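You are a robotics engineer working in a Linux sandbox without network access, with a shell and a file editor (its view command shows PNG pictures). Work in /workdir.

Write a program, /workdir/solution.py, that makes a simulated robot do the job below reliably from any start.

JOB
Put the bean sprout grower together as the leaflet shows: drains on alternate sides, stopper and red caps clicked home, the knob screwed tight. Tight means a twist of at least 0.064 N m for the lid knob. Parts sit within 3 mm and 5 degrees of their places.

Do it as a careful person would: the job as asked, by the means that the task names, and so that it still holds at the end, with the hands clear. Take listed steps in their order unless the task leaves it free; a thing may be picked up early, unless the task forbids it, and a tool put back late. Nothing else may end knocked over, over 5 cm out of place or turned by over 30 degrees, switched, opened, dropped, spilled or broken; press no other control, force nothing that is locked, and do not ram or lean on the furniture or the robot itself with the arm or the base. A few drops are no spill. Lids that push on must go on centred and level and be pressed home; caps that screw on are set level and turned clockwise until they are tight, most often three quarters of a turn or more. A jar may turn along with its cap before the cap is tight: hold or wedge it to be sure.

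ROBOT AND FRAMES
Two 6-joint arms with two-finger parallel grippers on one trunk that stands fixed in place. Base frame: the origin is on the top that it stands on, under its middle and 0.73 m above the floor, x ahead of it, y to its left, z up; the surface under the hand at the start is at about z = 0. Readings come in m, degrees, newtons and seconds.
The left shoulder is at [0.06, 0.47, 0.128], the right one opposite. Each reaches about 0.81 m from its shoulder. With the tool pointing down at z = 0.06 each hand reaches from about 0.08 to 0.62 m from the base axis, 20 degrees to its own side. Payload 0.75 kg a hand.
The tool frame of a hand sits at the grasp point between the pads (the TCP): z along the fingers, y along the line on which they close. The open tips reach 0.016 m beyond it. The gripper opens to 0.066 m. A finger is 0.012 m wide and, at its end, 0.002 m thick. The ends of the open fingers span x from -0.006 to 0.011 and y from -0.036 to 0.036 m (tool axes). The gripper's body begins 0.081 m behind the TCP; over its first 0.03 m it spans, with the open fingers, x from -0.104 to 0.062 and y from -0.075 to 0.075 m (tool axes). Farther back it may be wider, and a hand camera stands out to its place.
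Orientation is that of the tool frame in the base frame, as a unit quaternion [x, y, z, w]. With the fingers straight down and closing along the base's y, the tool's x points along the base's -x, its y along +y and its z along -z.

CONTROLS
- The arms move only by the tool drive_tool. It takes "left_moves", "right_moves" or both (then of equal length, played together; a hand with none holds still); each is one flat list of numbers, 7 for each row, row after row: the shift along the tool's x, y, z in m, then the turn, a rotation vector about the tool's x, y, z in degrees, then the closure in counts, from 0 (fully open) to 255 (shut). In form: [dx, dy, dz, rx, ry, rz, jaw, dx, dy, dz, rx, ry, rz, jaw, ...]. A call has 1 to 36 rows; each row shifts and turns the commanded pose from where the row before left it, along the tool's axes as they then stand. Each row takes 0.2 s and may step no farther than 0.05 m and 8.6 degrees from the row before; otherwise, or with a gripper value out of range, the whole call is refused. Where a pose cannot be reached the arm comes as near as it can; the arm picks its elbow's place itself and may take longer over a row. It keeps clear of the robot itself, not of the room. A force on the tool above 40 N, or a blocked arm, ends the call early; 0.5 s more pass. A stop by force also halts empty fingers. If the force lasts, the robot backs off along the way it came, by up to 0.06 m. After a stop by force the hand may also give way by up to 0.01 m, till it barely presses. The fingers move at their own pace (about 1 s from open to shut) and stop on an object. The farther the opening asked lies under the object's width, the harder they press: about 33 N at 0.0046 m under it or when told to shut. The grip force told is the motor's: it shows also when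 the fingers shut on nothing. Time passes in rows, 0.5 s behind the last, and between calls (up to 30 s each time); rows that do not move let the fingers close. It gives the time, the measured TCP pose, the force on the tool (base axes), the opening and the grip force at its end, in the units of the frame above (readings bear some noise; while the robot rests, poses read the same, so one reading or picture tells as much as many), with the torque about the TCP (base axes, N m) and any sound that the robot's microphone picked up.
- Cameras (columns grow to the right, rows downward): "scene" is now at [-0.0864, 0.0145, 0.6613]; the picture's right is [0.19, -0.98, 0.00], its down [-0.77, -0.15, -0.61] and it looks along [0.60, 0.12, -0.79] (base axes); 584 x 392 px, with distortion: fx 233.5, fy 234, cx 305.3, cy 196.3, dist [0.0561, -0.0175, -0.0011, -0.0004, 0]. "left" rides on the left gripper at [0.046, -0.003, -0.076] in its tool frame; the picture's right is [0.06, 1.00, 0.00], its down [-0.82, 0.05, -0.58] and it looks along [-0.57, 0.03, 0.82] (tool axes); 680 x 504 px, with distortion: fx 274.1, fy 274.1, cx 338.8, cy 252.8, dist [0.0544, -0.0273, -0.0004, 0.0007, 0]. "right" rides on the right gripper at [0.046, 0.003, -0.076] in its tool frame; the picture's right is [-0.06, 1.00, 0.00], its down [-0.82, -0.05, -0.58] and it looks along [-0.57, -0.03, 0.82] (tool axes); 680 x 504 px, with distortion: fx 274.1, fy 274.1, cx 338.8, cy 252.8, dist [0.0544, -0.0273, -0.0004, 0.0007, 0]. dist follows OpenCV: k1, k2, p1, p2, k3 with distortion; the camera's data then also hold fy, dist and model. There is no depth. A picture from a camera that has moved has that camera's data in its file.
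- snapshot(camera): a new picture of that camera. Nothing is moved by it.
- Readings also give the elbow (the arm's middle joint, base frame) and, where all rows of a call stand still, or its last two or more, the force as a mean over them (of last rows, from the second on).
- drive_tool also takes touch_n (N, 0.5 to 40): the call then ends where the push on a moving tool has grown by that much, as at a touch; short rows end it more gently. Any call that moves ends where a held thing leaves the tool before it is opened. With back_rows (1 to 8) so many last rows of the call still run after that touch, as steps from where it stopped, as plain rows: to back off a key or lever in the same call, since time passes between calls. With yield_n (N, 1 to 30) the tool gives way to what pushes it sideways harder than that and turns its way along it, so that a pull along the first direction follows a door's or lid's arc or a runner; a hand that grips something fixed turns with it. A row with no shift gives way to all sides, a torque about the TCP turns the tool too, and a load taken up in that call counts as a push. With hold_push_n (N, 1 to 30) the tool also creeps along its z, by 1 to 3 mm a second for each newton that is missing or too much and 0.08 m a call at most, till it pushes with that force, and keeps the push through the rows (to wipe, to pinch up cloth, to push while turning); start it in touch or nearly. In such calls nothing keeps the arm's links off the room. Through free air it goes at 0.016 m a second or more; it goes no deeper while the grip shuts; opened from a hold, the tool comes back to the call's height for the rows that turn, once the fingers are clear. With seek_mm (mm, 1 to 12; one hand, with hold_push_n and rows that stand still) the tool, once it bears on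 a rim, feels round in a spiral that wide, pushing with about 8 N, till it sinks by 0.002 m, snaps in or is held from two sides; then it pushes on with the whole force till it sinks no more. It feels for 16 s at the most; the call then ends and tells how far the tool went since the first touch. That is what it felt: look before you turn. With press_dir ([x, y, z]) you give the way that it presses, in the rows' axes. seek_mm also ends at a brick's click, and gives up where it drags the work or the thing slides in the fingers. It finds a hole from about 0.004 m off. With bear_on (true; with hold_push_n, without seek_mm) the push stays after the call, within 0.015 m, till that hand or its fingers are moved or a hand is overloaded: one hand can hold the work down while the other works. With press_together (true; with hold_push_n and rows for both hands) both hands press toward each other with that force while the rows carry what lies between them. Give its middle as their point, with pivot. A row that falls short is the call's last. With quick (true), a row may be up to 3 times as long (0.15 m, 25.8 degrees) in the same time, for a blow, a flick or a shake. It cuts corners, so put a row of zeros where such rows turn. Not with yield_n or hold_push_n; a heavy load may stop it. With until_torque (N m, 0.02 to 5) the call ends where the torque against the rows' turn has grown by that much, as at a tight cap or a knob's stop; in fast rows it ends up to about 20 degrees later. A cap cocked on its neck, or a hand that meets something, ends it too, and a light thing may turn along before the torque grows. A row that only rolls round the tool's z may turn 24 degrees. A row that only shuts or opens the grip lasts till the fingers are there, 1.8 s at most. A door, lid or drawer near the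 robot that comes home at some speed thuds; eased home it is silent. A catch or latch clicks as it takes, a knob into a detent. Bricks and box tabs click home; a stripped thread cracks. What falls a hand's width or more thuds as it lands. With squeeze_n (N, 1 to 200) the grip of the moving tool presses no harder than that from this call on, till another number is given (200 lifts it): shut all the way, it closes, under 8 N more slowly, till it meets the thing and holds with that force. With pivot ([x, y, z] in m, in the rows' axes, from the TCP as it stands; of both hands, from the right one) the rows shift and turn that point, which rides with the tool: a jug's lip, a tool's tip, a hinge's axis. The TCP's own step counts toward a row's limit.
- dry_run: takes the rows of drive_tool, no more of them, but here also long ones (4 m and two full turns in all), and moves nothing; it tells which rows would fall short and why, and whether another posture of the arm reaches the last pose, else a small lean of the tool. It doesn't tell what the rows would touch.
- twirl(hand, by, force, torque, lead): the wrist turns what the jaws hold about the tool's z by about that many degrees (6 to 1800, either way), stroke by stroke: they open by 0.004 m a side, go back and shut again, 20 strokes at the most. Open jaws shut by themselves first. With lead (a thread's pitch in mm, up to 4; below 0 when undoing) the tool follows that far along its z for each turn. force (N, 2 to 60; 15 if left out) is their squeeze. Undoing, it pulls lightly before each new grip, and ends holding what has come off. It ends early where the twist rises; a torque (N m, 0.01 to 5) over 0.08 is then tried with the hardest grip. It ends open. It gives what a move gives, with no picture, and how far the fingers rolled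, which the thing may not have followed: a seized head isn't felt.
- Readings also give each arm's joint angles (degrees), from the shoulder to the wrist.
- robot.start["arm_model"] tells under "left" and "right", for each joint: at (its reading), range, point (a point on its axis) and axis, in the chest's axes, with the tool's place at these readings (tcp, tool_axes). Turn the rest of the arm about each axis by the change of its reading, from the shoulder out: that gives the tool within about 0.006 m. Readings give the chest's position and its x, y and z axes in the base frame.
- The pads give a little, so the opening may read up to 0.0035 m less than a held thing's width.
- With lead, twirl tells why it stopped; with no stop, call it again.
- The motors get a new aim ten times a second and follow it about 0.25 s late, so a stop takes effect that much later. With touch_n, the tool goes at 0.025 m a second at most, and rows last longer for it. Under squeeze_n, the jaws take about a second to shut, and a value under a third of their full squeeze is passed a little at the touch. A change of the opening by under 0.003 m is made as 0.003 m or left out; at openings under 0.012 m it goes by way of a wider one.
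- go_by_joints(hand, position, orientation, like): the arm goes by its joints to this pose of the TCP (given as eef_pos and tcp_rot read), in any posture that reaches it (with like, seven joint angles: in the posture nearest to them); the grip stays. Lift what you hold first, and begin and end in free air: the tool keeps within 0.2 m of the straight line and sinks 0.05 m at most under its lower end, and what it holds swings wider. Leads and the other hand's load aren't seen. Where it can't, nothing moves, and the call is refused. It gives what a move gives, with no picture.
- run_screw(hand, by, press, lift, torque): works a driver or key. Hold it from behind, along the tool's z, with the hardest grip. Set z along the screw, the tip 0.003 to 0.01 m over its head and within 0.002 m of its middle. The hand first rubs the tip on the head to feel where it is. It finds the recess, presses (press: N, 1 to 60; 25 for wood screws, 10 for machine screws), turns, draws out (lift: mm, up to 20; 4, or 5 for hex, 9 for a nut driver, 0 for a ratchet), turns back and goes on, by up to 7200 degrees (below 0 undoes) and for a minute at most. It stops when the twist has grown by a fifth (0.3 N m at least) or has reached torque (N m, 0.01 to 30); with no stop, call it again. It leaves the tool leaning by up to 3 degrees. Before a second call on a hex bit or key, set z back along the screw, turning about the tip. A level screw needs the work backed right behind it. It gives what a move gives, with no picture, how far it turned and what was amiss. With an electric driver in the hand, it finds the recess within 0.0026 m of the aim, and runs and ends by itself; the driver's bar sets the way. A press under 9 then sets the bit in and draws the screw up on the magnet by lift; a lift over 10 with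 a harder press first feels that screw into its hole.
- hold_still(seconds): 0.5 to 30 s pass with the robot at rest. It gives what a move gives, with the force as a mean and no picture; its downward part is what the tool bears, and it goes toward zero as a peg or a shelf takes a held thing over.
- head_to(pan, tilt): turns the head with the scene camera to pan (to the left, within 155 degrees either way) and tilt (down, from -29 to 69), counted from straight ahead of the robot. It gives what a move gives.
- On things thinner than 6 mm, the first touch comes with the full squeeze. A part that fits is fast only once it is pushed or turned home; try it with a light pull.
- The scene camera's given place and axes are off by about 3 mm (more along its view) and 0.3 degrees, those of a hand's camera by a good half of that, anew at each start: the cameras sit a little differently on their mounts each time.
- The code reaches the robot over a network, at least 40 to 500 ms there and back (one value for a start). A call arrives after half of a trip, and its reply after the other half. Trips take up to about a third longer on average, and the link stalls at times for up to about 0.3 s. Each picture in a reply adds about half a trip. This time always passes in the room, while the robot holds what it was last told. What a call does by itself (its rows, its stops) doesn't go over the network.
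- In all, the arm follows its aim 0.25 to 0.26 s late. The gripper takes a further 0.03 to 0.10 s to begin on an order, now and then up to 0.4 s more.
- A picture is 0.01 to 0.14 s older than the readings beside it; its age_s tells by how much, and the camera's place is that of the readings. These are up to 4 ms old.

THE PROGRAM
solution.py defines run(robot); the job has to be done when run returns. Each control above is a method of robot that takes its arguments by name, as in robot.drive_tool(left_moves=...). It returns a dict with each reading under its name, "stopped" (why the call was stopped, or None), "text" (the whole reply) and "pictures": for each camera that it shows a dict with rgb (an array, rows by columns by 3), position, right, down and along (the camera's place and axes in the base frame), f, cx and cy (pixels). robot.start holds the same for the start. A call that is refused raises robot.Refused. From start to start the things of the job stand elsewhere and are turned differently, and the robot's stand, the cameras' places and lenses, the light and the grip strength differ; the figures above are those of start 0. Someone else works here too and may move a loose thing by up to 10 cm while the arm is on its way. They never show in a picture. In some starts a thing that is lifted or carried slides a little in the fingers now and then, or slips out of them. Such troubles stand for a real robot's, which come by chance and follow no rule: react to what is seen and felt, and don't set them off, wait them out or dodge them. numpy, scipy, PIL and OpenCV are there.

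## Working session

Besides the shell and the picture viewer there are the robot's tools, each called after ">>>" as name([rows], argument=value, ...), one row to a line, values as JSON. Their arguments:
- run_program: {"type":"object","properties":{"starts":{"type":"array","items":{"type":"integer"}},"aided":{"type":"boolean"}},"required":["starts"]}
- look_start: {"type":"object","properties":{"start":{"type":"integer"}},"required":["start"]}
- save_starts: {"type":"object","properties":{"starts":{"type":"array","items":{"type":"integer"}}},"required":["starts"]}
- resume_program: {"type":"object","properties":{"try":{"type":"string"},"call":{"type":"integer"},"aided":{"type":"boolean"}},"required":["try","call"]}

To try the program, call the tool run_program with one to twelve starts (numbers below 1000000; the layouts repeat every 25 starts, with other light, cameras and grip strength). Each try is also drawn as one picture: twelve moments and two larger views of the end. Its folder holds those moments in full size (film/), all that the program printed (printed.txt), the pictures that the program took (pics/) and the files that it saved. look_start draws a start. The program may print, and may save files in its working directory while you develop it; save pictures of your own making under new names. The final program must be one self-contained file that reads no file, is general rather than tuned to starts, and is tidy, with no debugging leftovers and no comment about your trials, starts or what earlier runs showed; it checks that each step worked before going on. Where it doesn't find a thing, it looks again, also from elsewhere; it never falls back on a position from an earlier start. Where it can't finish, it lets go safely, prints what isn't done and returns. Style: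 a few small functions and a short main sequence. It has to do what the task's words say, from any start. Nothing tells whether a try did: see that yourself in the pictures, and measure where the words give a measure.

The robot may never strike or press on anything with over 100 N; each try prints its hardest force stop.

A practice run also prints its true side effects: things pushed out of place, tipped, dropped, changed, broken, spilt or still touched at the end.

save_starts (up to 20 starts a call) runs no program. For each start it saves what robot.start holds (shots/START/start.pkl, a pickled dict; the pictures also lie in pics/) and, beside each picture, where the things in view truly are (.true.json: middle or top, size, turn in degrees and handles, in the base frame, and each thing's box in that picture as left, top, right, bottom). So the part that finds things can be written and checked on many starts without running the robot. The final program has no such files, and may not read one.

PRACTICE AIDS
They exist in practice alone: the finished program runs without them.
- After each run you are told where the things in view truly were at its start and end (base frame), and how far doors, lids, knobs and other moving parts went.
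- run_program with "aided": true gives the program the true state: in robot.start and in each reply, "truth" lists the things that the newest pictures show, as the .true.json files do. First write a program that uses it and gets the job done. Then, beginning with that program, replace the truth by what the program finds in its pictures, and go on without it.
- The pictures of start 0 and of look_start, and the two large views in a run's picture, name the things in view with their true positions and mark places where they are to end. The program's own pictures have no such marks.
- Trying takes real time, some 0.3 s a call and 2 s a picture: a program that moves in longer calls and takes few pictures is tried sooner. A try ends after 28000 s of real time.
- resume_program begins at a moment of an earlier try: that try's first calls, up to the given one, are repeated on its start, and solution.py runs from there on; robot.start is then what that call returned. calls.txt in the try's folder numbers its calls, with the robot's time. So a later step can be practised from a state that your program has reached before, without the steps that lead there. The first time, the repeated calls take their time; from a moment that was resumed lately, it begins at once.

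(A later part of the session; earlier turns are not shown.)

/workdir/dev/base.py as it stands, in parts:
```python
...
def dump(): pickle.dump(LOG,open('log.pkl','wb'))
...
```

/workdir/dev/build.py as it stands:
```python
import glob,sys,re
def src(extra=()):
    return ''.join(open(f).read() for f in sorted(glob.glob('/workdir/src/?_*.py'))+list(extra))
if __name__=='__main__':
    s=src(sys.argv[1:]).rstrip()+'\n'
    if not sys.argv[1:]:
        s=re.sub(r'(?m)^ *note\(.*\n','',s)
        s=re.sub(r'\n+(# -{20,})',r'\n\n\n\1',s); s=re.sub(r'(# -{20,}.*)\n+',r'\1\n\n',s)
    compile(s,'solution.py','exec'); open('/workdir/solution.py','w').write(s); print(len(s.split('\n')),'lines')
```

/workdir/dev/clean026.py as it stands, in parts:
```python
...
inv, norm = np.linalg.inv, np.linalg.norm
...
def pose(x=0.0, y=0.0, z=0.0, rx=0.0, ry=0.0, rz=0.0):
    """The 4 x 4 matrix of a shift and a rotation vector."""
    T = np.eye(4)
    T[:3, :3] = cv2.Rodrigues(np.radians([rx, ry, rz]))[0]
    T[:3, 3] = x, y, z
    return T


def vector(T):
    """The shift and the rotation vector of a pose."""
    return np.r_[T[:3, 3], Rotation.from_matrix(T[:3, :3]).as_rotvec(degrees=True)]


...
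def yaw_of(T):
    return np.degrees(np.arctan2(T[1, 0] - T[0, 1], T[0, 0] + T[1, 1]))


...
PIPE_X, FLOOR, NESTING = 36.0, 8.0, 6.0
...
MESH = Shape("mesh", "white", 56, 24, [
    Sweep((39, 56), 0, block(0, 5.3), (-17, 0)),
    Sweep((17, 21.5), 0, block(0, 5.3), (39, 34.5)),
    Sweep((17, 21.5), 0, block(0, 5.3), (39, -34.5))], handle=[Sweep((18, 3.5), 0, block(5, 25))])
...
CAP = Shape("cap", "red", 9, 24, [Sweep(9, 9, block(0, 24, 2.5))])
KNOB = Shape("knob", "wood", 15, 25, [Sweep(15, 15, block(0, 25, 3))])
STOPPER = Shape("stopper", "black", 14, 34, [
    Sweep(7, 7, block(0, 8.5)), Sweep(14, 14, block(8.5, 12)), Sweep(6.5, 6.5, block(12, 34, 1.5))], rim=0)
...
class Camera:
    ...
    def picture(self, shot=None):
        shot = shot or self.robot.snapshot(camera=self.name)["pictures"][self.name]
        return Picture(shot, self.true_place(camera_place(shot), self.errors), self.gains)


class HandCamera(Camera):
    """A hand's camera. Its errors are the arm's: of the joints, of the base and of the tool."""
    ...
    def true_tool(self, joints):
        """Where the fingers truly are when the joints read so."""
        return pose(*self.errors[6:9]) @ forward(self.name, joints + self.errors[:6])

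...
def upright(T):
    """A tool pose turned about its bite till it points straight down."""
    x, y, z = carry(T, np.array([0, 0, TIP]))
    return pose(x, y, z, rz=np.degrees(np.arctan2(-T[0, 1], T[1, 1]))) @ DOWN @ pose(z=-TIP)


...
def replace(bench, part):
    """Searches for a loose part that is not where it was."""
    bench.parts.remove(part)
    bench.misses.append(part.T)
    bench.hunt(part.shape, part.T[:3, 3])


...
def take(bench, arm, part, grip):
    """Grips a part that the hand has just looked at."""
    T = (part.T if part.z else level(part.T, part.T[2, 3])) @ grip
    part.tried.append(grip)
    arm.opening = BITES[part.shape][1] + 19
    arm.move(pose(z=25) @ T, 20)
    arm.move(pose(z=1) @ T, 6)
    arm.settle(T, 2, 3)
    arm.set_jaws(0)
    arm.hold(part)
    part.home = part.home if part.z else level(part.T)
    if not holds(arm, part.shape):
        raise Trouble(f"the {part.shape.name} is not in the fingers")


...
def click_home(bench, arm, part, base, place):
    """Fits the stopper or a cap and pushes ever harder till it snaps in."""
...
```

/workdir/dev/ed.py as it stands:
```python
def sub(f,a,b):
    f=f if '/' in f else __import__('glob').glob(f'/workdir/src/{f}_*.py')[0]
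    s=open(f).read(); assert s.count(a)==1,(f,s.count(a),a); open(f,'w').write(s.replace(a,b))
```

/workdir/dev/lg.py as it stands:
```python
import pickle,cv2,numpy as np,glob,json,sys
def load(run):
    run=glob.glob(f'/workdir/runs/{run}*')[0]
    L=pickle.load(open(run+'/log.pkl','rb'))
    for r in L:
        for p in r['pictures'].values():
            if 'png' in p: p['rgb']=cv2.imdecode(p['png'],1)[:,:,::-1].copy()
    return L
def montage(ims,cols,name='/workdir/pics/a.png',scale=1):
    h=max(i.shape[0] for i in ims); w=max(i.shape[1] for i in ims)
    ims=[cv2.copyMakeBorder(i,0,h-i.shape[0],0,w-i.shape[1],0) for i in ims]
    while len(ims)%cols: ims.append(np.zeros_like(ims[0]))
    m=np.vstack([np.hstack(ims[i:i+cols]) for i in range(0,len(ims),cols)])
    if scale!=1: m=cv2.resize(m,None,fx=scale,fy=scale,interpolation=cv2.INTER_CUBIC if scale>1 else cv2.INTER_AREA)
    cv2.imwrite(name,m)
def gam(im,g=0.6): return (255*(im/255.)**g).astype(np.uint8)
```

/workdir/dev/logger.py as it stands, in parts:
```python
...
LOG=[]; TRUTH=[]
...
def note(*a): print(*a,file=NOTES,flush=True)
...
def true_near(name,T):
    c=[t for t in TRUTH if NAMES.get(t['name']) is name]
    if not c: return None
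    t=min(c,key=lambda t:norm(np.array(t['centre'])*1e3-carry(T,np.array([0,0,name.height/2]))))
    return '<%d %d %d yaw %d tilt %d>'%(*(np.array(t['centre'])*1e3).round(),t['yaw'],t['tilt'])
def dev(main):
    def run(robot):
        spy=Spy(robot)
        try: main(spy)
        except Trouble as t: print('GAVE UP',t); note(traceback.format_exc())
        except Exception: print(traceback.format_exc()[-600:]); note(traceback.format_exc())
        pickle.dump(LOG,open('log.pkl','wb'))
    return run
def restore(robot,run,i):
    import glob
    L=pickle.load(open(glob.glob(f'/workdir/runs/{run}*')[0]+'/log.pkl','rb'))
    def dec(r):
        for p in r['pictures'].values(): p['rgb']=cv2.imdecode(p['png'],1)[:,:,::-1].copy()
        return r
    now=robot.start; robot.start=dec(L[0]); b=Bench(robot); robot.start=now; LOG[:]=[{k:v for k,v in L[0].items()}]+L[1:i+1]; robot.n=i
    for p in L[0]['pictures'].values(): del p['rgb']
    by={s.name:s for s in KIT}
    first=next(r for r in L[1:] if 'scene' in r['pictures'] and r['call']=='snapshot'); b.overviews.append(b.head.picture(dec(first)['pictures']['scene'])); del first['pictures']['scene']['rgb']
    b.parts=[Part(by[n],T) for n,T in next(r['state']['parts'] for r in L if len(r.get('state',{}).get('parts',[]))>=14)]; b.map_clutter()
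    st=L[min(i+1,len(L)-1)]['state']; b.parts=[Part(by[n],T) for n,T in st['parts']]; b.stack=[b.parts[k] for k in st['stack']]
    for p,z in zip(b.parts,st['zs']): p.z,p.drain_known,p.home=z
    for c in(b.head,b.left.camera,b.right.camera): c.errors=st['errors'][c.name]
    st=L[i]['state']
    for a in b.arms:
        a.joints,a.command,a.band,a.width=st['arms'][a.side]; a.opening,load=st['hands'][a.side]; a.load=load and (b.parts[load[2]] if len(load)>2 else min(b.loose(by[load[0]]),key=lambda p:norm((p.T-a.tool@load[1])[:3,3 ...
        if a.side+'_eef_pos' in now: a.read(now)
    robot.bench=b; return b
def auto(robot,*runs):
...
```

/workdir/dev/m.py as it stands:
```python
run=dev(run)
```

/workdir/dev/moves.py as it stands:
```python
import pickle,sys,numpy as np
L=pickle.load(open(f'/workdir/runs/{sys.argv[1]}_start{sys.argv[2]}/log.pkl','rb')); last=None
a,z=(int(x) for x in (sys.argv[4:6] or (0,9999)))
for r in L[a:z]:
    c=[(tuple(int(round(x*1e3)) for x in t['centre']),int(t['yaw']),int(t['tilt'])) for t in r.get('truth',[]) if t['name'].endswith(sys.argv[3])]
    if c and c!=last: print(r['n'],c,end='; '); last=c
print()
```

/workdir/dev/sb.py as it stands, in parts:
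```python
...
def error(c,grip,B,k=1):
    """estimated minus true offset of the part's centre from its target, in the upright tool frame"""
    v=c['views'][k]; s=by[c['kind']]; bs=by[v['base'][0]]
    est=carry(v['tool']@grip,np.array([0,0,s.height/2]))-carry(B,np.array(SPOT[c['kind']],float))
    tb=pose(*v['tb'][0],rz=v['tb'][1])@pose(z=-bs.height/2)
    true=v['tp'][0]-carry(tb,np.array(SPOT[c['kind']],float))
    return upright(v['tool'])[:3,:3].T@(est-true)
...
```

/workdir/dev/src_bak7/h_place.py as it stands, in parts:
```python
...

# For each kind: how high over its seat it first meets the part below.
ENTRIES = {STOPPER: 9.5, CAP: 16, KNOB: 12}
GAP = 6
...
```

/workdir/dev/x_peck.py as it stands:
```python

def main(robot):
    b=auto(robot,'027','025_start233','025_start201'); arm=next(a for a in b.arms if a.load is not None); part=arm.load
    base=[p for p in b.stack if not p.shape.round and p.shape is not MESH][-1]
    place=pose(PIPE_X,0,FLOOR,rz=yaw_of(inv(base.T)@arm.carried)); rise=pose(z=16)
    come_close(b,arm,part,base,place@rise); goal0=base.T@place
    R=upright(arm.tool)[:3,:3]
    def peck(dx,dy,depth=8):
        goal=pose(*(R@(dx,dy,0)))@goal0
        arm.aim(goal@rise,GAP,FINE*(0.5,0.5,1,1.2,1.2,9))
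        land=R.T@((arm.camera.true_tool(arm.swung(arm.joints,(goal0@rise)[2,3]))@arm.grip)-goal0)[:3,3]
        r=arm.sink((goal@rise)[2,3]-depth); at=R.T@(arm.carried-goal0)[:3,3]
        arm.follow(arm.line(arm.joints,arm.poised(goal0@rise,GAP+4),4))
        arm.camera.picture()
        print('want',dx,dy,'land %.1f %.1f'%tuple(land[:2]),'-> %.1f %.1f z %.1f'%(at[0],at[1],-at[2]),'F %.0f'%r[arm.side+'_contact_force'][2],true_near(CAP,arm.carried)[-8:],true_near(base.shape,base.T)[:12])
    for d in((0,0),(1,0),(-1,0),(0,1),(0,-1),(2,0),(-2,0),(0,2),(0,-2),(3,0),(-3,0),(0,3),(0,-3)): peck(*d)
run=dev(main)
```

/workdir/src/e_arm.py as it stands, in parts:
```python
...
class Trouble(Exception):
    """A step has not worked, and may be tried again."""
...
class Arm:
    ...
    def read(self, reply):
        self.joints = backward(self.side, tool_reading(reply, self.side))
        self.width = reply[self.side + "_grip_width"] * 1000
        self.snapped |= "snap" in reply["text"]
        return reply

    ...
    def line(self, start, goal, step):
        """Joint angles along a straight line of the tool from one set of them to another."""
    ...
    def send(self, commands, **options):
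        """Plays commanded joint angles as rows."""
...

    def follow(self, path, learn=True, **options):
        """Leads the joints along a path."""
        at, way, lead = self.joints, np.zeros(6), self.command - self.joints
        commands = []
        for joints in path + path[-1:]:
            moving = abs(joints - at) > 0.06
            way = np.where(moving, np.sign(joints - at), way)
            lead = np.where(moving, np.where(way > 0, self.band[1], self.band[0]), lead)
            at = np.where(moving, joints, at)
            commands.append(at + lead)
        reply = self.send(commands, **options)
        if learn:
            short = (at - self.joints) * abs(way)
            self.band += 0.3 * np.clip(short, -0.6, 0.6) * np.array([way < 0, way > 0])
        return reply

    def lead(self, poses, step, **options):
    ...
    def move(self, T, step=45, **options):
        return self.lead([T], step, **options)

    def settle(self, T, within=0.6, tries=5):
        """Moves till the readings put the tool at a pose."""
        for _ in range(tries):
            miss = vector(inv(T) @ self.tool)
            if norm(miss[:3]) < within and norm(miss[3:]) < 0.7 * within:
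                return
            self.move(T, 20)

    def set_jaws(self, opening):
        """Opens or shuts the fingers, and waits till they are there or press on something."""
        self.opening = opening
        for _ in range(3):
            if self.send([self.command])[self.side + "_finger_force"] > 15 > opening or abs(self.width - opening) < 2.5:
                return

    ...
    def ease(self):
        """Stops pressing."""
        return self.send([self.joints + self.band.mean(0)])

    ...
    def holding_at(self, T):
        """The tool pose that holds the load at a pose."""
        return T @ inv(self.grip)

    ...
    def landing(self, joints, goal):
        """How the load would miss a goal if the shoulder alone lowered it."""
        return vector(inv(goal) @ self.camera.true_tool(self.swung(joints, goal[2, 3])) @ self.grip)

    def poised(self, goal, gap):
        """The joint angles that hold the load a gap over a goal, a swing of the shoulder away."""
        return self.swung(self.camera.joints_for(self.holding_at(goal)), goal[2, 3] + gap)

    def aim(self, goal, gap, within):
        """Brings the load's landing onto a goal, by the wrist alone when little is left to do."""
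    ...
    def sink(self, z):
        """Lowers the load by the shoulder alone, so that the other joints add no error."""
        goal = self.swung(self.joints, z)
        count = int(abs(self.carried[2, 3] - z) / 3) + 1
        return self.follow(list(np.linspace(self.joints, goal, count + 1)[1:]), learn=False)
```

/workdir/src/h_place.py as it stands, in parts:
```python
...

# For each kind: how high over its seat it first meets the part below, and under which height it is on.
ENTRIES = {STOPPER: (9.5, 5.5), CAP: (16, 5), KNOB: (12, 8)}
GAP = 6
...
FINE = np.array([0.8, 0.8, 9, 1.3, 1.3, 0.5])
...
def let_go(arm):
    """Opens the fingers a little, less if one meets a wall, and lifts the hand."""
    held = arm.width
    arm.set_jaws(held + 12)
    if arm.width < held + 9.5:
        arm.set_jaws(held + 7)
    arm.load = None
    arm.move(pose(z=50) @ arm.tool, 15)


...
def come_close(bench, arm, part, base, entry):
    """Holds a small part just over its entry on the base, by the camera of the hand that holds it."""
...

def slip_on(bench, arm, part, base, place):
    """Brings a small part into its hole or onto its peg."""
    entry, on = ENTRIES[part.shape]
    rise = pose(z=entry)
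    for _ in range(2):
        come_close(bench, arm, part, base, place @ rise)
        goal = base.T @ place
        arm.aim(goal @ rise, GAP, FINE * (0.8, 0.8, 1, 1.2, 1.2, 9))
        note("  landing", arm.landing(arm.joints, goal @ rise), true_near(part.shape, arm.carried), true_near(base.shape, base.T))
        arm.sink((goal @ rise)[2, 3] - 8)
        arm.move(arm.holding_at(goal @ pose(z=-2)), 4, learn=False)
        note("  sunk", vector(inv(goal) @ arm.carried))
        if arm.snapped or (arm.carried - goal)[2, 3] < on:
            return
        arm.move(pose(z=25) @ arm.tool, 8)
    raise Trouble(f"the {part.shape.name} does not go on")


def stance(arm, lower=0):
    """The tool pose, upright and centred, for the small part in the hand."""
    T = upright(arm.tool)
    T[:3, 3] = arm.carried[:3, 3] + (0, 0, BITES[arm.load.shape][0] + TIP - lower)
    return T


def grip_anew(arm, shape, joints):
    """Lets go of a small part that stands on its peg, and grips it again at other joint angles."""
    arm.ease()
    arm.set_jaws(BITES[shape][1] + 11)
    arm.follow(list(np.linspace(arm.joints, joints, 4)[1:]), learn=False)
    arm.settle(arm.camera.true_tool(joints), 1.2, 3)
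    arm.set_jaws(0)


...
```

```bash
cd /workdir/dev; cat > /tmp/s1.py <<'E'
from vis import *
C=pickle.load(open('small.pkl','rb')); import sb
R={}; L=None; cur=None
for c in C:
    if cur!=c['run']: L=pickle.load(open(f"/workdir/runs/{c['run']}/log.pkl",'rb')); cur=c['run']
    v=c['views'][1]; side=c['side']; grip,B=c['after']
    cam=HandCamera.__new__(HandCamera); cam.name=side; cam.errors=L[c['i']]['state']['errors'][side]
    goal=B@pose(*sb.SPOT[c['kind']])
    for k in range(c['i']+3,min(c['i']+10,len(L)-3)):
        if L[k]['call']!='drive_tool': break
        a,b=L[k-1]['state']['arms'][side][1],L[k]['state']['arms'][side][1]
        if abs(a-b)[[0,2,3,4,5]].max()<1e-6 and b[1]-a[1]>1:
            f=lambda n: upright(v['tool'])[:3,:3].T@((cam.true_tool(L[n]['state']['arms'][side][0])@grip)-goal)[:3,3]*(1,1,-1)
            e=sb.error(c,grip,B)
            R.setdefault(c['kind'],[]).append(np.r_[f(k),f(k+1),f(k+2),e[:2]]); break
pickle.dump(R,open('/tmp/R.pkl','wb'))
for kind,r in R.items():
    r=np.array(r); r=r[abs(r[:,9])<10]; print(kind,len(r),'z after dab',np.sort(r[:,5]).round(0).astype(int).tolist())
    true=r[:,3:5]-r[:,9:11]
    hi=r[:,5]>{'cap':-3,'stopper':-4,'knob':-3}[kind]
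    print(' blocked: reading',r[hi,3:5].round(1).tolist(),'\n true',true[hi].round(1).tolist(),'final',r[hi,8].round(0))
    print(' free: r pct',np.percentile(norm(true[~hi],axis=1),[50,90,100]),'mean',true.mean(0),'sd',true.std(0),'reading sd',r[~hi,3:5].std(0))
E
cp /tmp/s1.py s1.py; python3 s1.py
```

```text
stopper 38 z after dab [-8, -8, -8, -7, -7, -6, -6, -6, -6, -6, -6, -6, -5, -5, -5, -5, -5, -5, -5, -5, -5, -5, -4, -4, -4, -4, -4, -4, -4, -4, -4, -3, -3, -3, -3, -2, -2, 0]
 blocked: reading [[-0.0, 0.7], [0.5, 0.7], [0.2, -0.6], [-0.7, -0.8], [-1.4, -1.5], [2.5, -1.2], [0.7, -0.6], [0.3, -0.4], [-0.5, -0.5], [1.0, 1.3], [0.2, 0.3], [0.2, 0.7]] 
 true [[1.1, 0.8], [1.2, 0.2], [2.2, -0.8], [0.4, -0.5], [1.4, -1.9], [3.8, -1.3], [1.9, -0.2], [1.7, -1.4], [0.4, -1.3], [2.4, 1.3], [1.4, 1.2], [0.9, -0.2]] final [-9. -8. -9. -9. -3. -3. -9. -9. -8. -1. -8. -8.]
 free: r pct [1.18 1.61 2.01] mean [ 0.66 -0.48] sd [1.08 0.81] reading sd [0.49 0.87]
cap 138 z after dab [-15, -13, -12, -12, -12, -12, -11, -11, -11, -11, -11, -11, -11, -10, -10, -10, -10, -10, -10, -10, -10, -10, -10, -10, -9, -9, -9, -9, -9, -9, -9, -9, -9, -9, -9, -9, -9, -9, -9, -9, -9, -9, -9, -8, -8, -8, -8, -8, -8, -8, -8, -8, -8, -8, -8, -8, -8, -8, -8, -8, -8, -8, -8, -8, -8, -8, -8, -8, -8, -8, -8, -8, -8, -7, -7, -7, -7, -7, -7, -7, -7, -7, -7, -7, -7, -7, -7, -7, -6, -6, -6, -6, -6, -5, -5, -5, -5, -5, -4, -4, -3, -3, -3, -2, -2, -2, -2, -2, -2, -2, -2, -2, -2, -2, -2, -2, -2, -2, -2, -1, -1, -1, -1, -1, -1, -1, -1, -1, -1, -1, -1, -1, -1, -1, -1, -1, 0, 1]
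 blocked: reading [[0.7, -0.2], [-0.5, -0.1], [1.4, -0.3], [-0.9, -0.9], [-1.6, 0.3], [1.8, -1.1], [-0.6, -1.0], [0.9, 0.3], [-0.6, -0.9], [0.3, 1.0], [-0.2, 0.4], [-1.1, -0.7], [1.0, 0.6], [-1.5, -0.7], [3.4, -0.4], [2.5, 0.2], [1.1, 0.3], [-0.7, -0.7], [2.2, 0.3], [-1.2, -0.6], [1.0, -0.1], [-0.6, 0.7], [-2.0, 0.5], [0.9, 0.5], [-0.4, 0.6], [0.2, 0.2], [0.5, 0.0], [-0.2, 1.7], [0.9, 0.9], [0.5, -0.1], [-0.9, 0.3], [0.1, 0.6], [-0.9, -0.3], [1.6, -0.2], [0.9, 0.8]] 
 true [[0.6, -0.1], [0.6, -0.9], [2.0, -0.3], [-0.6, -0.2], [-1.7, -0.8], [2.5, -1.4], [1.4, -1.4], [2.6, 0.7], [-0.8, -1.0], [3.4, 1.5], [0.3, 0.4], [-0.7, -0.9], [1.9, -0.8], [-0.7, -1.3], [3.7, -0.8], [3.4, -0.6], [2.4, 0.7], [-0.8, -1.5], [2.3, -0.2], [-1.8, -0.7], [1.5, 0.4], [0.4, 0.6], [-2.0, 1.6], [2.0, 0.9], [-0.3, 0.9], [1.3, 0.4], [-1.5, -0.2], [1.1, 1.3], [1.5, 0.8], [1.2, -0.4], [-1.2, 0.3], [1.9, -0.0], [-1.7, -0.1], [2.4, -0.8], [3.1, 0.9]] final [-15. -16. -16. -16. -15. -15.  -2.  -9. -15.  -9. -15. -16.  -2. -17.  -1. -14. -16. -15. -16. -14. -16. -16. -16. -11. -15. -16. -12. -16.  -2. -16. -15. -16. -16.
 -16. -16.]
 free: r pct [1.05 2.08 4.34] mean [0.51 0.03] sd [1.3 0.7] reading sd [0.86 0.48]
knob 30 z after dab [-9, -9, -9, -9, -8, -8, -8, -8, -8, -8, -8, -8, -8, -8, -8, -8, -8, -8, -7, -7, -7, -6, -5, -5, -5, -4, -1, -1, -1, -1]
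 blocked: reading [[-1.4, -2.0], [1.2, 0.8], [1.6, 1.7], [3.0, -0.0]] 
 true [[0.2, -1.0], [2.4, 1.2], [2.7, 1.8], [3.5, -1.0]] final [-1. -9. -1. -7.]
 free: r pct [1.55 2.23 3.51] mean [ 0.95 -0.23] sd [1.15 1.13] reading sd [1.37 0.99]
```

```bash
cd /workdir/dev; cat > /tmp/s2.py <<'E'
from vis import *
C=pickle.load(open('small.pkl','rb')); import sb
R={}; L=None; cur=None
for c in C:
    if c['kind']!='cap': continue
    if cur!=c['run']: L=pickle.load(open(f"/workdir/runs/{c['run']}/log.pkl",'rb')); cur=c['run']; print('\n'+cur[:3]+cur[-4:],end=' ')
    v=c['views'][1]; side=c['side']; grip,B=c['after']
    cam=HandCamera.__new__(HandCamera); cam.name=side; cam.errors=L[c['i']]['state']['errors'][side]
    goal=B@pose(*sb.SPOT[c['kind']])
    for k in range(c['i']+3,min(c['i']+10,len(L)-3)):
        if L[k]['call']!='drive_tool': break
        a,b=L[k-1]['state']['arms'][side][1],L[k]['state']['arms'][side][1]
        if abs(a-b)[[0,2,3,4,5]].max()<1e-6 and b[1]-a[1]>1:
            f=lambda n: ((cam.true_tool(L[n]['state']['arms'][side][0])@grip)-goal)[2,3]
            lead=b[1]-L[k+1]['state']['arms'][side][0][1]
            print('| %s %.0f F%.0f l%.1f'%(side[0],f(k+1),L[k][side+'_contact_force'][2],lead),'*' if f(k+1)>-3 else '',end=''); break
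E
cp /tmp/s2.py s2.py; python3 s2.py
```

```text
023t100 | r -7 F2 l0.5 | r -1 F7 l0.9 *| r -9 F0 l-0.0 | l -7 F0 l-0.2 
023t103 | r -8 F1 l0.0 | r -11 F-0 l-0.7 | r -11 F3 l-0.6 | r -13 F-2 l-1.0 
023t105 | l -6 F2 l0.2 | r -9 F2 l0.2 | r -10 F-2 l-0.1 | l -9 F-2 l0.1 
023t107 | r -8 F0 l0.5 | r -6 F4 l0.4 | r -8 F4 l0.1 | l -1 F2 l1.0 *
023t108 | r -7 F-0 l0.7 | l -1 F9 l1.1 *| l -7 F-0 l0.1 
023t110 | l -7 F-2 l-0.2 | r -2 F6 l1.0 *| r -1 F3 l-0.2 *| l 1 F4 l2.8 *
023t111 | r -8 F3 l1.0 | r -7 F3 l0.9 
023t113 | r -5 F1 l0.9 | l -2 F10 l0.5 *| l -1 F9 l0.8 *| r -9 F-0 l-0.2 | l -2 F2 l1.4 *
023t114 | l -3 F3 l0.8 | r -8 F2 l0.6 
023t117 | r -1 F11 l1.1 *| r -7 F2 l0.5 | r -8 F-1 l0.4 | r -3 F2 l0.6 | r -6 F1 l0.5 
023t118 | l -2 F5 l0.7 *| l -8 F2 l-0.0 | r -15 F-2 l-0.0 
024t200 | r -5 F2 l0.7 | r -1 F5 l0.9 *| r -8 F3 l0.4 | l -10 F-1 l-0.3 
024t205 | l -8 F0 l0.0 | l -5 F3 l0.2 | r -9 F3 l0.3 | l -9 F-1 l-0.4 
024t207 | r -10 F0 l0.2 | r -7 F3 l0.2 | r -8 F0 l0.3 
024t208 | r -8 F1 l0.7 | l -4 F4 l0.4 | l -11 F0 l-0.5 
024t210 | r -8 F3 l0.4 | l -10 F-1 l0.0 | r -5 F-1 l0.3 | l -11 F-5 l-0.2 
024t214 | l -9 F3 l0.4 | r -9 F-2 l0.2 | r -8 F-0 l0.3 | l -2 F5 l0.9 *| l -8 F-3 l0.2 
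024t217 | r -8 F2 l0.5 | r -9 F3 l0.4 | l -12 F3 l-0.1 | l -8 F1 l-0.1 
024t218 | l -9 F-1 l0.2 | l -8 F-1 l0.5 | r -2 F12 l1.2 *| l -3 F3 l0.8 
024t219 | r -7 F1 l0.4 | r -10 F3 l0.3 | r -8 F2 l0.3 | r -1 F10 l0.8 *| r -10 F-3 l-0.2 
024t224 | l -8 F-1 l-0.2 | r -12 F-0 l-0.1 | l -11 F3 l0.4 | r -1 F4 l0.7 *
025t201 | r -8 F0 l0.6 | r -7 F2 l0.6 | r -8 F2 l0.6 | l -1 F12 l0.4 *
025t203 | r -9 F2 l-0.0 | r -2 F12 l0.6 *| r -8 F-0 l-0.4 | l -8 F4 l0.1 
025t209 | l -10 F3 l-0.1 | l -8 F-1 l0.2 | r -9 F2 l0.5 | r -9 F0 l0.2 
025t211 | r -7 F2 l0.7 | r -8 F1 l0.2 | r -0 F10 l1.2 *| r -12 F-3 l-0.0 
025t212 | r -1 F8 l1.3 *| l -1 F10 l1.3 *| l -2 F8 l1.1 *| r -10 F2 l0.2 
025t215 | r -1 F10 l1.4 *| l -8 F3 l0.4 | r -1 F12 l1.3 *| l -2 F3 l0.4 *
025t230 | r -2 F8 l1.1 *| l -7 F-0 l0.2 | r -12 F4 l0.2 | l -9 F-5 l-0.3 
025t232 | r -7 F1 l0.4 | r -2 F8 l0.7 *| r -1 F10 l0.9 *| l -8 F4 l0.0 
025t233 | l -9 F2 l0.1 | r -1 F6 l0.9 *| r -4 F3 l0.6 | r -5 F4 l0.4 | r -9 F4 l0.2 | l -2 F1 l0.3 *
025t249 | r -7 F-0 l0.3 | l -8 F2 l0.5 | r -2 F8 l1.3 *| l -10 F2 l0.1 
027t300 | l -2 F2 l0.7 *| r -2 F7 l0.7 *| r -6 F0 l0.5 | r -1 F13 l0.8 *
027t304 | l -10 F-3 l-0.1 | r -9 F-0 l0.5 | r -11 F-1 l0.0 | l -10 F2 l-0.2 
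027t307 | r -8 F2 l0.5 | r -7 F2 l0.5 | r -8 F1 l0.3 | l -9 F-4 l0.2 
027t310 | r -6 F1 l0.4 | r -9 F-1 l-0.1 | r -11 F-2 l-0.0 | l -2 F0 l0.3 *
```

```bash
cd /workdir/dev; python3 - <<'E'
from ed import sub
sub('./logger.py',"    for p,z in zip(b.parts,st['zs']): p.z,p.drain_known,p.home=z\n","    for p,z,(_,T) in zip(b.parts,st['zs'],st['parts']): p.z,p.drain_known,p.home=z; p.T=T\n")
sub('./vis.py',"    for c in(b.head,b.left.camera,b.right.camera): c.errors=st['errors'][c.name]\n","    for p,(_,T) in zip(b.parts,st['parts']): p.T=T\n    for c in(b.head,b.left.camera,b.right.camera): c.errors=st['errors'][c.name]\n")
sub('./x_peck.py',"for d in((0,0),(1,0),(-1,0),(0,1),(0,-1),(2,0),(-2,0),(0,2),(0,-2),(3,0),(-3,0),(0,3),(0,-3)): peck(*d)","for d in((0,0),(-1,0),(1,0),(0,1),(0,-1),(-1,1),(-1,-1),(2,0),(-2,0),(0,2),(0,-2),(-3,0),(3,0),(-1,0),(0,0),(-4,0),(0,4),(0,0)): peck(*d)")
E
python3 build.py logger.py x_peck.py
```

```text
1733 lines
```

>>> resume_program(try="027_start300", call=186, aided=true)

```text
start 300: the program ran to its end; ended at 458 s after 124 calls; force stops 0; side effects: gr cap is still touched; picture: runs/029_start300/film.png
truly, at the start (base frame, m): drip basin middle [0.264, -0.008, 0.028], turned -86.0 degrees; sprouting tray middle [0.189, 0.164, 0.022], turned -70.0 degrees; seed mesh middle [0.253, -0.172, 0.012], turned -84.0 degrees; sprouting tray middle [0.236, 0.35, 0.022], turned -78.0 degrees; seed mesh middle [0.215, -0.328, 0.012], turned -100.0 degrees; sprouting tray middle [0.481, 0.169, 0.022], turned -84.0 degrees; seed mesh middle [0.449, -0.164, 0.012], turned -96.0 degrees; watering tray middle [0.478, 0.35, 0.022], turned -109.0 degrees; grower lid middle [0.432, -0.32, 0.018], turned -100.0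 degrees; basin stopper middle [0.355, 0.094, 0.017], turned -95.0 degrees; siphon cap middle [0.415, -0.072, 0.012], turned -76.0 degrees; siphon cap middle [0.362, -0.028, 0.012], turned -97.0 degrees; siphon cap middle [0.419, -0.015, 0.012], turned -110.0 degrees; siphon cap middle [0.438, 0.061, 0.012], turned -103.0 degrees; lid knob middle [0.517, 0.02, 0.013], turned -87.0 degrees; sprout grower leaflet middle [0.678, -0.001, 0.133], turned -95.0 degrees
truly, at the end (base frame, m): drip basin middle [0.204, -0.014, 0.028], turned -88.0 degrees; sprouting tray middle [0.204, -0.015, 0.071], turned -88.0 degrees; seed mesh middle [0.203, -0.015, 0.069], turned -88.0 degrees; sprouting tray middle [0.236, 0.35, 0.022], turned -78.0 degrees; seed mesh middle [0.215, -0.328, 0.012], turned -100.0 degrees; sprouting tray middle [0.207, -0.015, 0.131], turned 96.0 degrees; seed mesh middle [0.207, -0.014, 0.129], turned 95.0 degrees; watering tray middle [0.478, 0.35, 0.022], turned -109.0 degrees; grower lid middle [0.432, -0.32, 0.018], turned -100.0 degrees; siphon cap middle [0.203, 0.022, 0.134], turned 107.0 degrees; siphon cap middle [0.362, -0.028, 0.012], turned -97.0 degrees; siphon cap middle [0.419, -0.015, 0.012], turned -110.0 degrees; lid knob middle [0.517, 0.02, 0.013], turned -87.0 degrees; mung bean tin middle [0.342, 0.51, 0.067], turned -90.0 degrees
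want 0 0 land -0.1 0.2 -> 0.3 0.4 z 4.6 F -3  tilt 0> <204 -14 109
want -1 0 land -0.7 -0.1 -> -1.1 -1.3 z 15.1 F 11  tilt 0> <204 -14 109
want 1 0 land 0.2 -0.2 -> 1.3 0.4 z 4.0 F 3  tilt 1> <204 -14 109
want 0 1 land 0.5 1.0 -> 1.0 1.0 z 5.1 F -1  tilt 0> <203 -14 109
want 0 -1 land -0.3 -1.1 -> 0.9 0.6 z 2.6 F -2  tilt 1> <203 -14 109
want -1 1 land -1.2 0.9 -> 0.9 0.9 z 4.1 F 2  tilt 0> <203 -14 109
want -1 -1 land -0.6 -1.1 -> -2.8 -2.1 z 15.8 F 8  tilt 1> <203 -14 109
want 2 0 land 2.2 -0.1 -> 2.9 -0.2 z 15.7 F 11  tilt 0> <203 -14 109
want -2 0 land -1.5 0.2 -> -3.3 -0.4 z 15.4 F 12  tilt 3> <203 -14 109
want 0 2 land 0.1 2.0 -> 1.1 1.2 z 3.2 F 4  tilt 2> <203 -15 109
want 0 -2 land -0.0 -2.0 -> -0.5 -2.2 z 15.5 F 13  tilt 2> <203 -15 109
want -3 0 land -2.6 0.2 -> -4.8 0.7 z 14.4 F 13  tilt 9> <203 -15 109
want 3 0 land 3.5 -0.2 -> 1.7 -0.8 z 15.9 F 14  tilt 9> <203 -15 109
want -1 0 land -1.8 -0.4 -> -0.7 0.7 z 6.5 F 2  tilt 8> <203 -16 123
want 0 0 land -0.1 -0.4 -> -0.1 0.0 z 5.1 F 4  tilt 7> <203 -18 128
want -4 0 land -3.9 0.5 -> -6.5 -0.9 z 10.7 F 5  tilt 6> <203 -13 127
want 0 4 land -0.2 4.1 -> 0.6 4.6 z 8.0 F 1  tilt 7> <206 -16 127
want 0 0 land 0.5 0.3 -> 0.6 0.8 z 8.1 F 2  tilt 6> <207 -15 131
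```

```bash
cd /workdir/dev; python3 moves.py 027 307 knob; echo; python3 moves.py 027 307 mesh 380 440 | cut -c1-900; sed -n '357,364p' ../runs/027_start307/notes.txt | cut -c1-150
```

```text
0 [((352, -53, 13), -66, 0)]; 392 [((352, -52, 13), -65, 1)]; 393 [((352, -52, 12), -65, 0)]; 394 [((352, -52, 12), -65, 1)]; 396 [((347, -53, 12), -63, 0)]; 397 [((346, -52, 12), -64, 0)]; 398 [((329, -47, 13), -62, 0)]; 420 [((343, -44, 13), -63, 0)]; 421 [((343, -43, 13), -64, 0)]; 422 [((343, -42, 13), -64, 0)]; 423 [((343, -41, 13), -65, 0)]; 424 [((362, -57, 13), -120, 0)]; 441 [((364, -56, 13), -119, 1)]; 442 [((363, -57, 37), -119, 0)]; 443 [((206, -51, 297), 16, 7)]; 445 [((211, -42, 256), 15, 1)]; 447 [((209, -44, 253), 15, 0)]; 448 [((212, -43, 250), 15, 0)]; 449 [((211, -42, 250), 15, 0)]; 450 [((210, -42, 250), 15, 1)]; 451 [((210, -39, 242), 14, 0)]; 452 [((210, -41, 241), 14, 0)]; 458 [((209, -40, 241), 14, 0)]; 460 [((210, -43, 241), 87, 0)]; 461 [((210, -43, 242), 87, 0)]; 462 [((210, -43, 240), 87, 0)]; 463 [((211, -41, 240), 91, 0)]; 466 [((209, -41, 240), 100, 0)]; 467 [((209, -42, 241), 100, 0)]; 468 [((211, -44, 241), 173, 1)]; 469 [((211, -45, 241), 173, 1)]; 470 [((211, -44, 239), 173, 0)]; 471 [((212, -41, 239), 179, 0)]; 474 [((211, -40, 240), 179, 0)]; 475 [((211, -40, 239), 179, 0)]; 476 [((210, -41, 239), 143, 0)]; 477 [((210, -41, 238), -104, 0)]; 483 [((209, -42, 239), -107, 0)]; 484 [((209, -42, 238), -108, 0)]; 485 [((209, -42, 238), -144, 0)]; 486 [((211, -43, 238), 13, 0)]; 487 [((212, -41, 238), 13, 1)]; 488 [((212, -41, 238), 13, 0)]; 493 [((211, -39, 238), 14, 0)]; 494 [((211, -38, 238), 14, 1)]; 495 [((211, -39, 238), 14, 1)]; 496 [((211, -38, 238), 14, 1)]; 497 [((211, -40, 238), 14, 0)]; 

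380 [((362, -117, 25), -102, 14), ((210, -42, 145), -90, 0), ((210, -42, 107), 90, 0)]; 383 [((362, -117, 25), -102, 14), ((210, -41, 145), -90, 0), ((210, -41, 107), 90, 0)]; 391 [((363, -117, 27), -101, 11), ((210, -41, 145), -90, 0), ((210, -41, 107), 90, 0)]; 392 [((374, -113, 30), -101, 19), ((210, -41, 145), -90, 0), ((210, -41, 107), 90, 0)]; 393 [((374, -113, 29), -102, 19), ((210, -41, 145), -90, 0), ((210, -41, 107), 90, 0)]; 394 [((375, -113, 29), -102, 19), ((210, -41, 145), -90, 0), ((210, -41, 107), 90, 0)]; 395 [((375, -113, 29), -102, 18), ((210, -41, 145), -90, 0), ((210, -41, 107), 90, 0)]; 396 [((375, -113, 29), -96, 19), ((210, -41, 145), -90, 0), ((210, -41, 107), 90, 0)]; 397 [((375, -114, 29), -96, 18), ((210, -41, 145), -90, 0), ((210, -41, 107), 90, 0)]; 398 [((355, -110, 25), -96, 14), ((210, -41, 145), -90, 0), ((210, -41, 107), 90, 0)]; 407 [((355, -110, 25), 
===== knob 388
plan 15.928949608081405 right [352.28 -51.52   0.     0.     0.   -90.  ] grip 135.0 4.999999999999992 place 29.999999999999996
  travel right 21 cost 0.2 0.0
  find knob [ 0.54 -0.45 -0.01 -0.    0.01 -0.  ] share 0.63 count 44 score 0.10
  at grip [-12.09  -4.87 -21.93   0.05  -3.34  -0.06]
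  closed 0.0
  TROUBLE the knob is not in the fingers 396
  travel right 14 cost 0.0 0.0
```

```bash
cd /workdir/dev; cat > /tmp/e.py <<'E'
import sys,re; sys.path.insert(0,'/workdir/dev')
from ed import sub
sub('e','''    def follow(self, path, learn=True, **options):
        """Leads the joints along a path."""''','''    def follow(self, path, learn=0.3):
        """Leads the joints along a path. The bands are shifted by a share of what they then fall short."""''')
sub('e','''        reply = self.send(commands, **options)
        if learn:
            short = (at - self.joints) * abs(way)
            self.band += 0.3 * np.clip(short, -0.6, 0.6) * np.array([way < 0, way > 0])
        return reply
''','''        reply = self.send(commands)
        self.band += learn * np.clip(at - self.joints, -0.6, 0.6) * np.array([way < 0, way > 0])
        return reply
''')
sub('e','''            self.move(T, 20)

''','''            self.move(T, 20, learn=0.7)

''')
for f in 'eh':
    p=__import__('glob').glob(f'/workdir/src/{f}_*.py')[0]; s=open(p).read().replace('learn=False','learn=0'); open(p,'w').write(s)
sub('g','''    arm.move(pose(z=1) @ T, 6)
    arm.settle(T, 2, 3)
''','''    arm.move(pose(z=9) @ T, 6, learn=0.8)
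    arm.move(pose(z=0.5) @ T, 4, learn=0.5)
    arm.settle(T, 2, 4)
''')
sub('h','''    """Opens the fingers a little, less if one meets a wall, and lifts the hand."""
    held = arm.width
    arm.set_jaws(held + 12)
    if arm.width < held + 9.5:
        arm.set_jaws(held + 7)
''','''    """Opens the fingers a little and lifts the hand. Fingers that meet a wall are first drawn up from it."""
    held = arm.width
    arm.set_jaws(held + 12)
    if arm.width < held + 9.5:
        note("  walled", held, arm.width)
        arm.set_jaws((held + arm.width) / 2)
        arm.move(pose(z=6) @ arm.tool, 3)
        arm.set_jaws(held + 7)
''')
sub('h','''# For each kind: how high over its seat it first meets the part below, and under which height it is on.
ENTRIES = {STOPPER: (9.5, 5.5), CAP: (16, 5), KNOB: (12, 8)}''','''# For each kind: how high over its seat it first meets the part below.
ENTRIES = {STOPPER: 9.5, CAP: 16, KNOB: 12}''')
s=open('/workdir/src/h_place.py').read()
a=s.index('def slip_on'); b=s.index('def stance')
s=s[:a]+'''def dab(arm, entry):
    """Lowers the load lightly onto its entry. True if it sinks in."""
    arm.aim(entry, GAP, FINE * (0.8, 0.8, 1, 1.2, 1.2, 9))
    note("  landing", arm.landing(arm.joints, entry))
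    arm.sink(entry[2, 3] - 8)
    return (entry - arm.carried)[2, 3] > 2.8


def slip_on(bench, arm, part, base, place):
    """Brings a small part into its hole or onto its peg.

    Forcing it would tilt it in the fingers, so where it bears on, the next likeliest spot is tried."""
    rise = pose(z=ENTRIES[part.shape])
    come_close(bench, arm, part, base, place @ rise)
    entry, spots = base.T @ place @ rise, np.mgrid[-3:3.1:0.5, -3:3.1:0.5].reshape(2, -1).T
    chances = np.exp(-0.5 * (((spots + (0.5, 0)) / (1.1, 0.8)) ** 2).sum(1))
    spots = spots @ upright(arm.tool)[:2, :2].T
    for _ in range(6):
        sunk = dab(arm, pose(*spots[chances.argmax()]) @ entry)
        note("  dab", upright(arm.tool)[:3, :3].T @ (arm.carried - entry)[:3, 3], LOG[-1][arm.side + "_contact_force"])
        if sunk:
            arm.move(arm.holding_at(base.T @ place @ pose(z=-2)), 4, learn=0)
            note("  sunk", vector(inv(base.T @ place) @ arm.carried))
            break
        chances *= 1 - 0.9 * np.exp(-0.25 * norm(spots - (arm.carried - entry)[:2, 3], axis=1) ** 2)
        arm.follow(arm.line(arm.joints, arm.poised(entry, GAP + 2), 4))
    if not arm.snapped and (entry - arm.carried)[2, 3] < 4:
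        raise Trouble(f"the {part.shape.name} does not go on")


'''+s[b:]
open('/workdir/src/h_place.py','w').write(s)
sub('h','''    arm.ease()
    if not arm.snapped:
        raise Trouble(f"the {part.shape.name} does not snap in")
    let_go(arm)
''','''    arm.ease()
    part.T, part.z = arm.carried, base.z + place[2, 3]
    let_go(arm)
    if not arm.snapped:
        raise Trouble(f"the {part.shape.name} does not snap in")
''')
E
python3 /tmp/e.py; grep -n "\*\*options" ../src/e_arm.py; python3 build.py logger.py m.py; python3 fake.py 3 | tail -1
```

```text
90:    def send(self, commands, **options):
104:            reply = self.read(self.robot.drive_tool(**moves, **options))
133:    def lead(self, poses, step, **options):
136:        return self.follow([joints for a, b in zip(stops, stops[1:]) for joints in self.line(a, b, step)], **options)
138:    def move(self, T, step=45, **options):
139:        return self.lead([T], step, **options)
1732 lines
3 spot(200,-24,-89) |S |G |M seem27 |C |G |M seem42 |C |G |M seem49 |C |B |C |L |K seel45 rows 2201 cpu 12s
```

```bash
cd /workdir/dev; python3 - <<'E'
from ed import sub
sub('h',"return (entry - arm.carried)[2, 3] > 2.8","return (entry - arm.carried)[2, 3] > 2.6")
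E
cat > x_dab.py <<'E'
def main(robot):
    global come_close
    b=auto(robot,'027','025_start233','025_start201'); arm=next(a for a in b.arms if a.load is not None); part=arm.load
    base=[p for p in b.stack if not p.shape.round and p.shape is not MESH][-1]
    place=pose(PIPE_X,0,FLOOR,rz=yaw_of(inv(base.T)@arm.carried)); rise=pose(z=16)
    cc=come_close; mv=arm.move
    class Done(Exception): pass
    def move(T,step=45,**o):
        if o.get('learn')==0 and not last: raise Done
        return mv(T,step,**o)
    arm.move=move
    for k,err in enumerate(((0,0),(2,0),(-2,0),(0,2),(0,-2),(-2.5,1.5))):
        last=k==5
        def come_close(*a):
            cc(*a); base.T=pose(*upright(arm.tool)[:3,:3]@(*err,0))@base.T
        n=robot.n; note('ERR',err)
        try:
            if last: click_home(b,arm,part,base,place)
            else: slip_on(b,arm,part,base,place)
        except Done: pass
        except Trouble as t: print(t)
        if not last: arm.move(pose(z=25)@arm.tool,8)
        arm.camera.picture(); print(err,'calls',robot.n-n,true_near(CAP,part.T),true_near(base.shape,base.T))
run=dev(main)
E
python3 build.py logger.py x_dab.py
```

```text
1755 lines
```

>>> resume_program(try="027_start300", call=186, aided=true)

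```text
start 300: the program ran to its end; ended at 441 s after 107 calls; force stops 0; side effects: none; picture: runs/030_start300/film.png
truly, at the start (base frame, m): drip basin middle [0.264, -0.008, 0.028], turned -86.0 degrees; sprouting tray middle [0.189, 0.164, 0.022], turned -70.0 degrees; seed mesh middle [0.253, -0.172, 0.012], turned -84.0 degrees; sprouting tray middle [0.236, 0.35, 0.022], turned -78.0 degrees; seed mesh middle [0.215, -0.328, 0.012], turned -100.0 degrees; sprouting tray middle [0.481, 0.169, 0.022], turned -84.0 degrees; seed mesh middle [0.449, -0.164, 0.012], turned -96.0 degrees; watering tray middle [0.478, 0.35, 0.022], turned -109.0 degrees; grower lid middle [0.432, -0.32, 0.018], turned -100.0 degrees; basin stopper middle [0.355, 0.094, 0.017], turned -95.0 degrees; siphon cap middle [0.415, -0.072, 0.012], turned -76.0 degrees; siphon cap middle [0.362, -0.028, 0.012], turned -97.0 degrees; siphon cap middle [0.419, -0.015, 0.012], turned -110.0 degrees; siphon cap middle [0.438, 0.061, 0.012], turned -103.0 degrees; lid knob middle [0.517, 0.02, 0.013], turned -87.0 degrees; sprout grower leaflet middle [0.678, -0.001, 0.133], turned -95.0 degrees
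truly, at the end (base frame, m): drip basin middle [0.204, -0.014, 0.028], turned -88.0 degrees; sprouting tray middle [0.204, -0.014, 0.071], turned -88.0 degrees; sprouting tray middle [0.236, 0.35, 0.022], turned -78.0 degrees; seed mesh middle [0.215, -0.328, 0.012], turned -100.0 degrees; sprouting tray middle [0.204, -0.013, 0.109], turned 92.0 degrees; seed mesh middle [0.204, -0.013, 0.107], turned 92.0 degrees; watering tray middle [0.478, 0.35, 0.022], turned -109.0 degrees; grower lid middle [0.432, -0.32, 0.018], turned -100.0 degrees; siphon cap middle [0.203, 0.023, 0.107], turned 106.0 degrees; siphon cap middle [0.362, -0.028, 0.012], turned -97.0 degrees; siphon cap middle [0.419, -0.015, 0.012], turned -110.0 degrees; lid knob middle [0.517, 0.02, 0.013], turned -87.0 degrees; mung bean tin middle [0.342, 0.51, 0.067], turned -90.0 degrees
(0, 0) calls 13 <202 23 138 yaw 106 tilt 3> <204 -13 109 yaw 92 tilt 0>
(2, 0) calls 8 <203 22 142 yaw 106 tilt 3> <203 -15 109 yaw 92 tilt 0>
(-2, 0) calls 15 <202 22 139 yaw 107 tilt 3> <203 -15 109 yaw 92 tilt 0>
(0, 2) calls 15 <202 21 139 yaw 107 tilt 3> <203 -15 109 yaw 92 tilt 0>
(0, -2) calls 19 <202 21 137 yaw 106 tilt 3> <203 -15 109 yaw 91 tilt 0>
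(-2.5, 1.5) calls 37 <203 23 107 yaw 106 tilt 0> <204 -13 109 yaw 92 tilt 0>
```

```bash
cd /workdir; grep "ERR\|dab\|landing\|sunk\|push\|walled" runs/030*/notes.txt | cut -c1-60 | sed 's/  */ /g' | tr '\n' ';' | sed 's/ERR/\nERR/g'
```

```text
ERR (0, 0); landing [ 0.4 -0.54 -0. 0.1 -0.42 0.05]; dab [-0.79 -0.4 1.38] [-0.3, -1.0, 11.2]; landing [-0.27 0.05 0. -0.37 0.14 -0.28]; dab [-0.44 0.32 8.41] [1.3, 1.9, 4.4];
ERR (2, 0); landing [ 0.44 0.26 -0. -0.14 -0.04 0.23]; dab [0.31 0.89 8.29] [-0.2, -1.7, 1.4];
ERR (-2, 0); landing [-0.29 0.1 0. -0. 0.15 0.02]; dab [-0.96 0.88 0.3 ] [-1.9, -7.1, 10.0]; landing [ 0.58 0.05 -0. -0.25 -0.04 0.03]; dab [ 2.34 0.68 11.8 ] [-3.5, -13.3, -3.8];
ERR (0, 2); landing [-0.13 -0.67 0. 0.15 -0.19 -0.02]; dab [-0.93 1.01 0. ] [-0.6, -4.4, 10.0]; landing [ 0.31 0.49 -0. -0.62 0.15 0.47]; dab [ 0.87 -1.21 9.1 ] [-0.1, -0.7, 1.0];
ERR (0, -2); landing [-0.15 0.48 -0. -0.82 -0.19 0.31]; dab [-2.18 -1.03 -0.34] [-4.0, -11.6, 10.4]; landing [ 0.2 -0.49 0. -0.19 0.14 -0.07]; dab [-2.15 -1.13 -0.38] [-0.3, 2.1, 16.8]; landing [ 0.01 0.1 -0. 0.15 0.14 0.09]; dab [-0.2 -0.34 -0.24] [-0.7, -0.3, 16.8]; landing [ 0.3 -0.37 0. 0.02 0.25 0.09]; dab [0.17 1.9 9.61] [1.7, 2.4, 3.3];
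ERR (-2.5, 1.5); landing [ 0.89 0.61 -0.01 -0.04 -0.09 0.02]; dab [ 0.01 -0.57 -0.06] [-2.1, -8.2, 9.2]; landing [-0.3 0.08 0. -0.06 -0.06 0.01]; dab [-1.34 0.77 -0.07] [-3.4, -11.2, 9.9]; landing [-0.17 -0.28 0. 0. -0.02 -0.15]; dab [-1.14 0.44 -0.16] [-0.2, -4.2, 10.5]; landing [ 0.51 -0.42 0. 0.38 0.28 -0.18]; dab [ 1.02 1.75 -0.15] [-3.8, -10.9, 8.4]; landing [ 0.2 -0.47 0. -0.42 0.03 -0.14]; dab [ 1.11 -1.08 7.28] [-0.3, 0.0, 3.6]; sunk [-1. -0.89 1.99 -0.14 -0.28 -0.31]; push [-0.79 -0.92 1.77 -0.23 -0.52 -0.3 ] [2.9, 9.3, 6.7]; push [-0.76 -0.99 1.56 -0.4 -1. -0.27] [3.4, 7.8, 9.3]; push [-0.55 -1.05 1.42 -0.57 -1.65 -0.23] [2.8, 8.6, 10.2; push [-0.64 -0.85 1.32 -0.58 -1.65 -0.31] [2.9, 3.3, 12.4; push [-0.26 -1.08 1.2 -0.66 -2.05 -0.12] [0.7, 0.5, 15.8; push [-0.5 -1.7 0.19 -0.75 -2.45 -0.17] [0.6, 0.4, 18.0;
```

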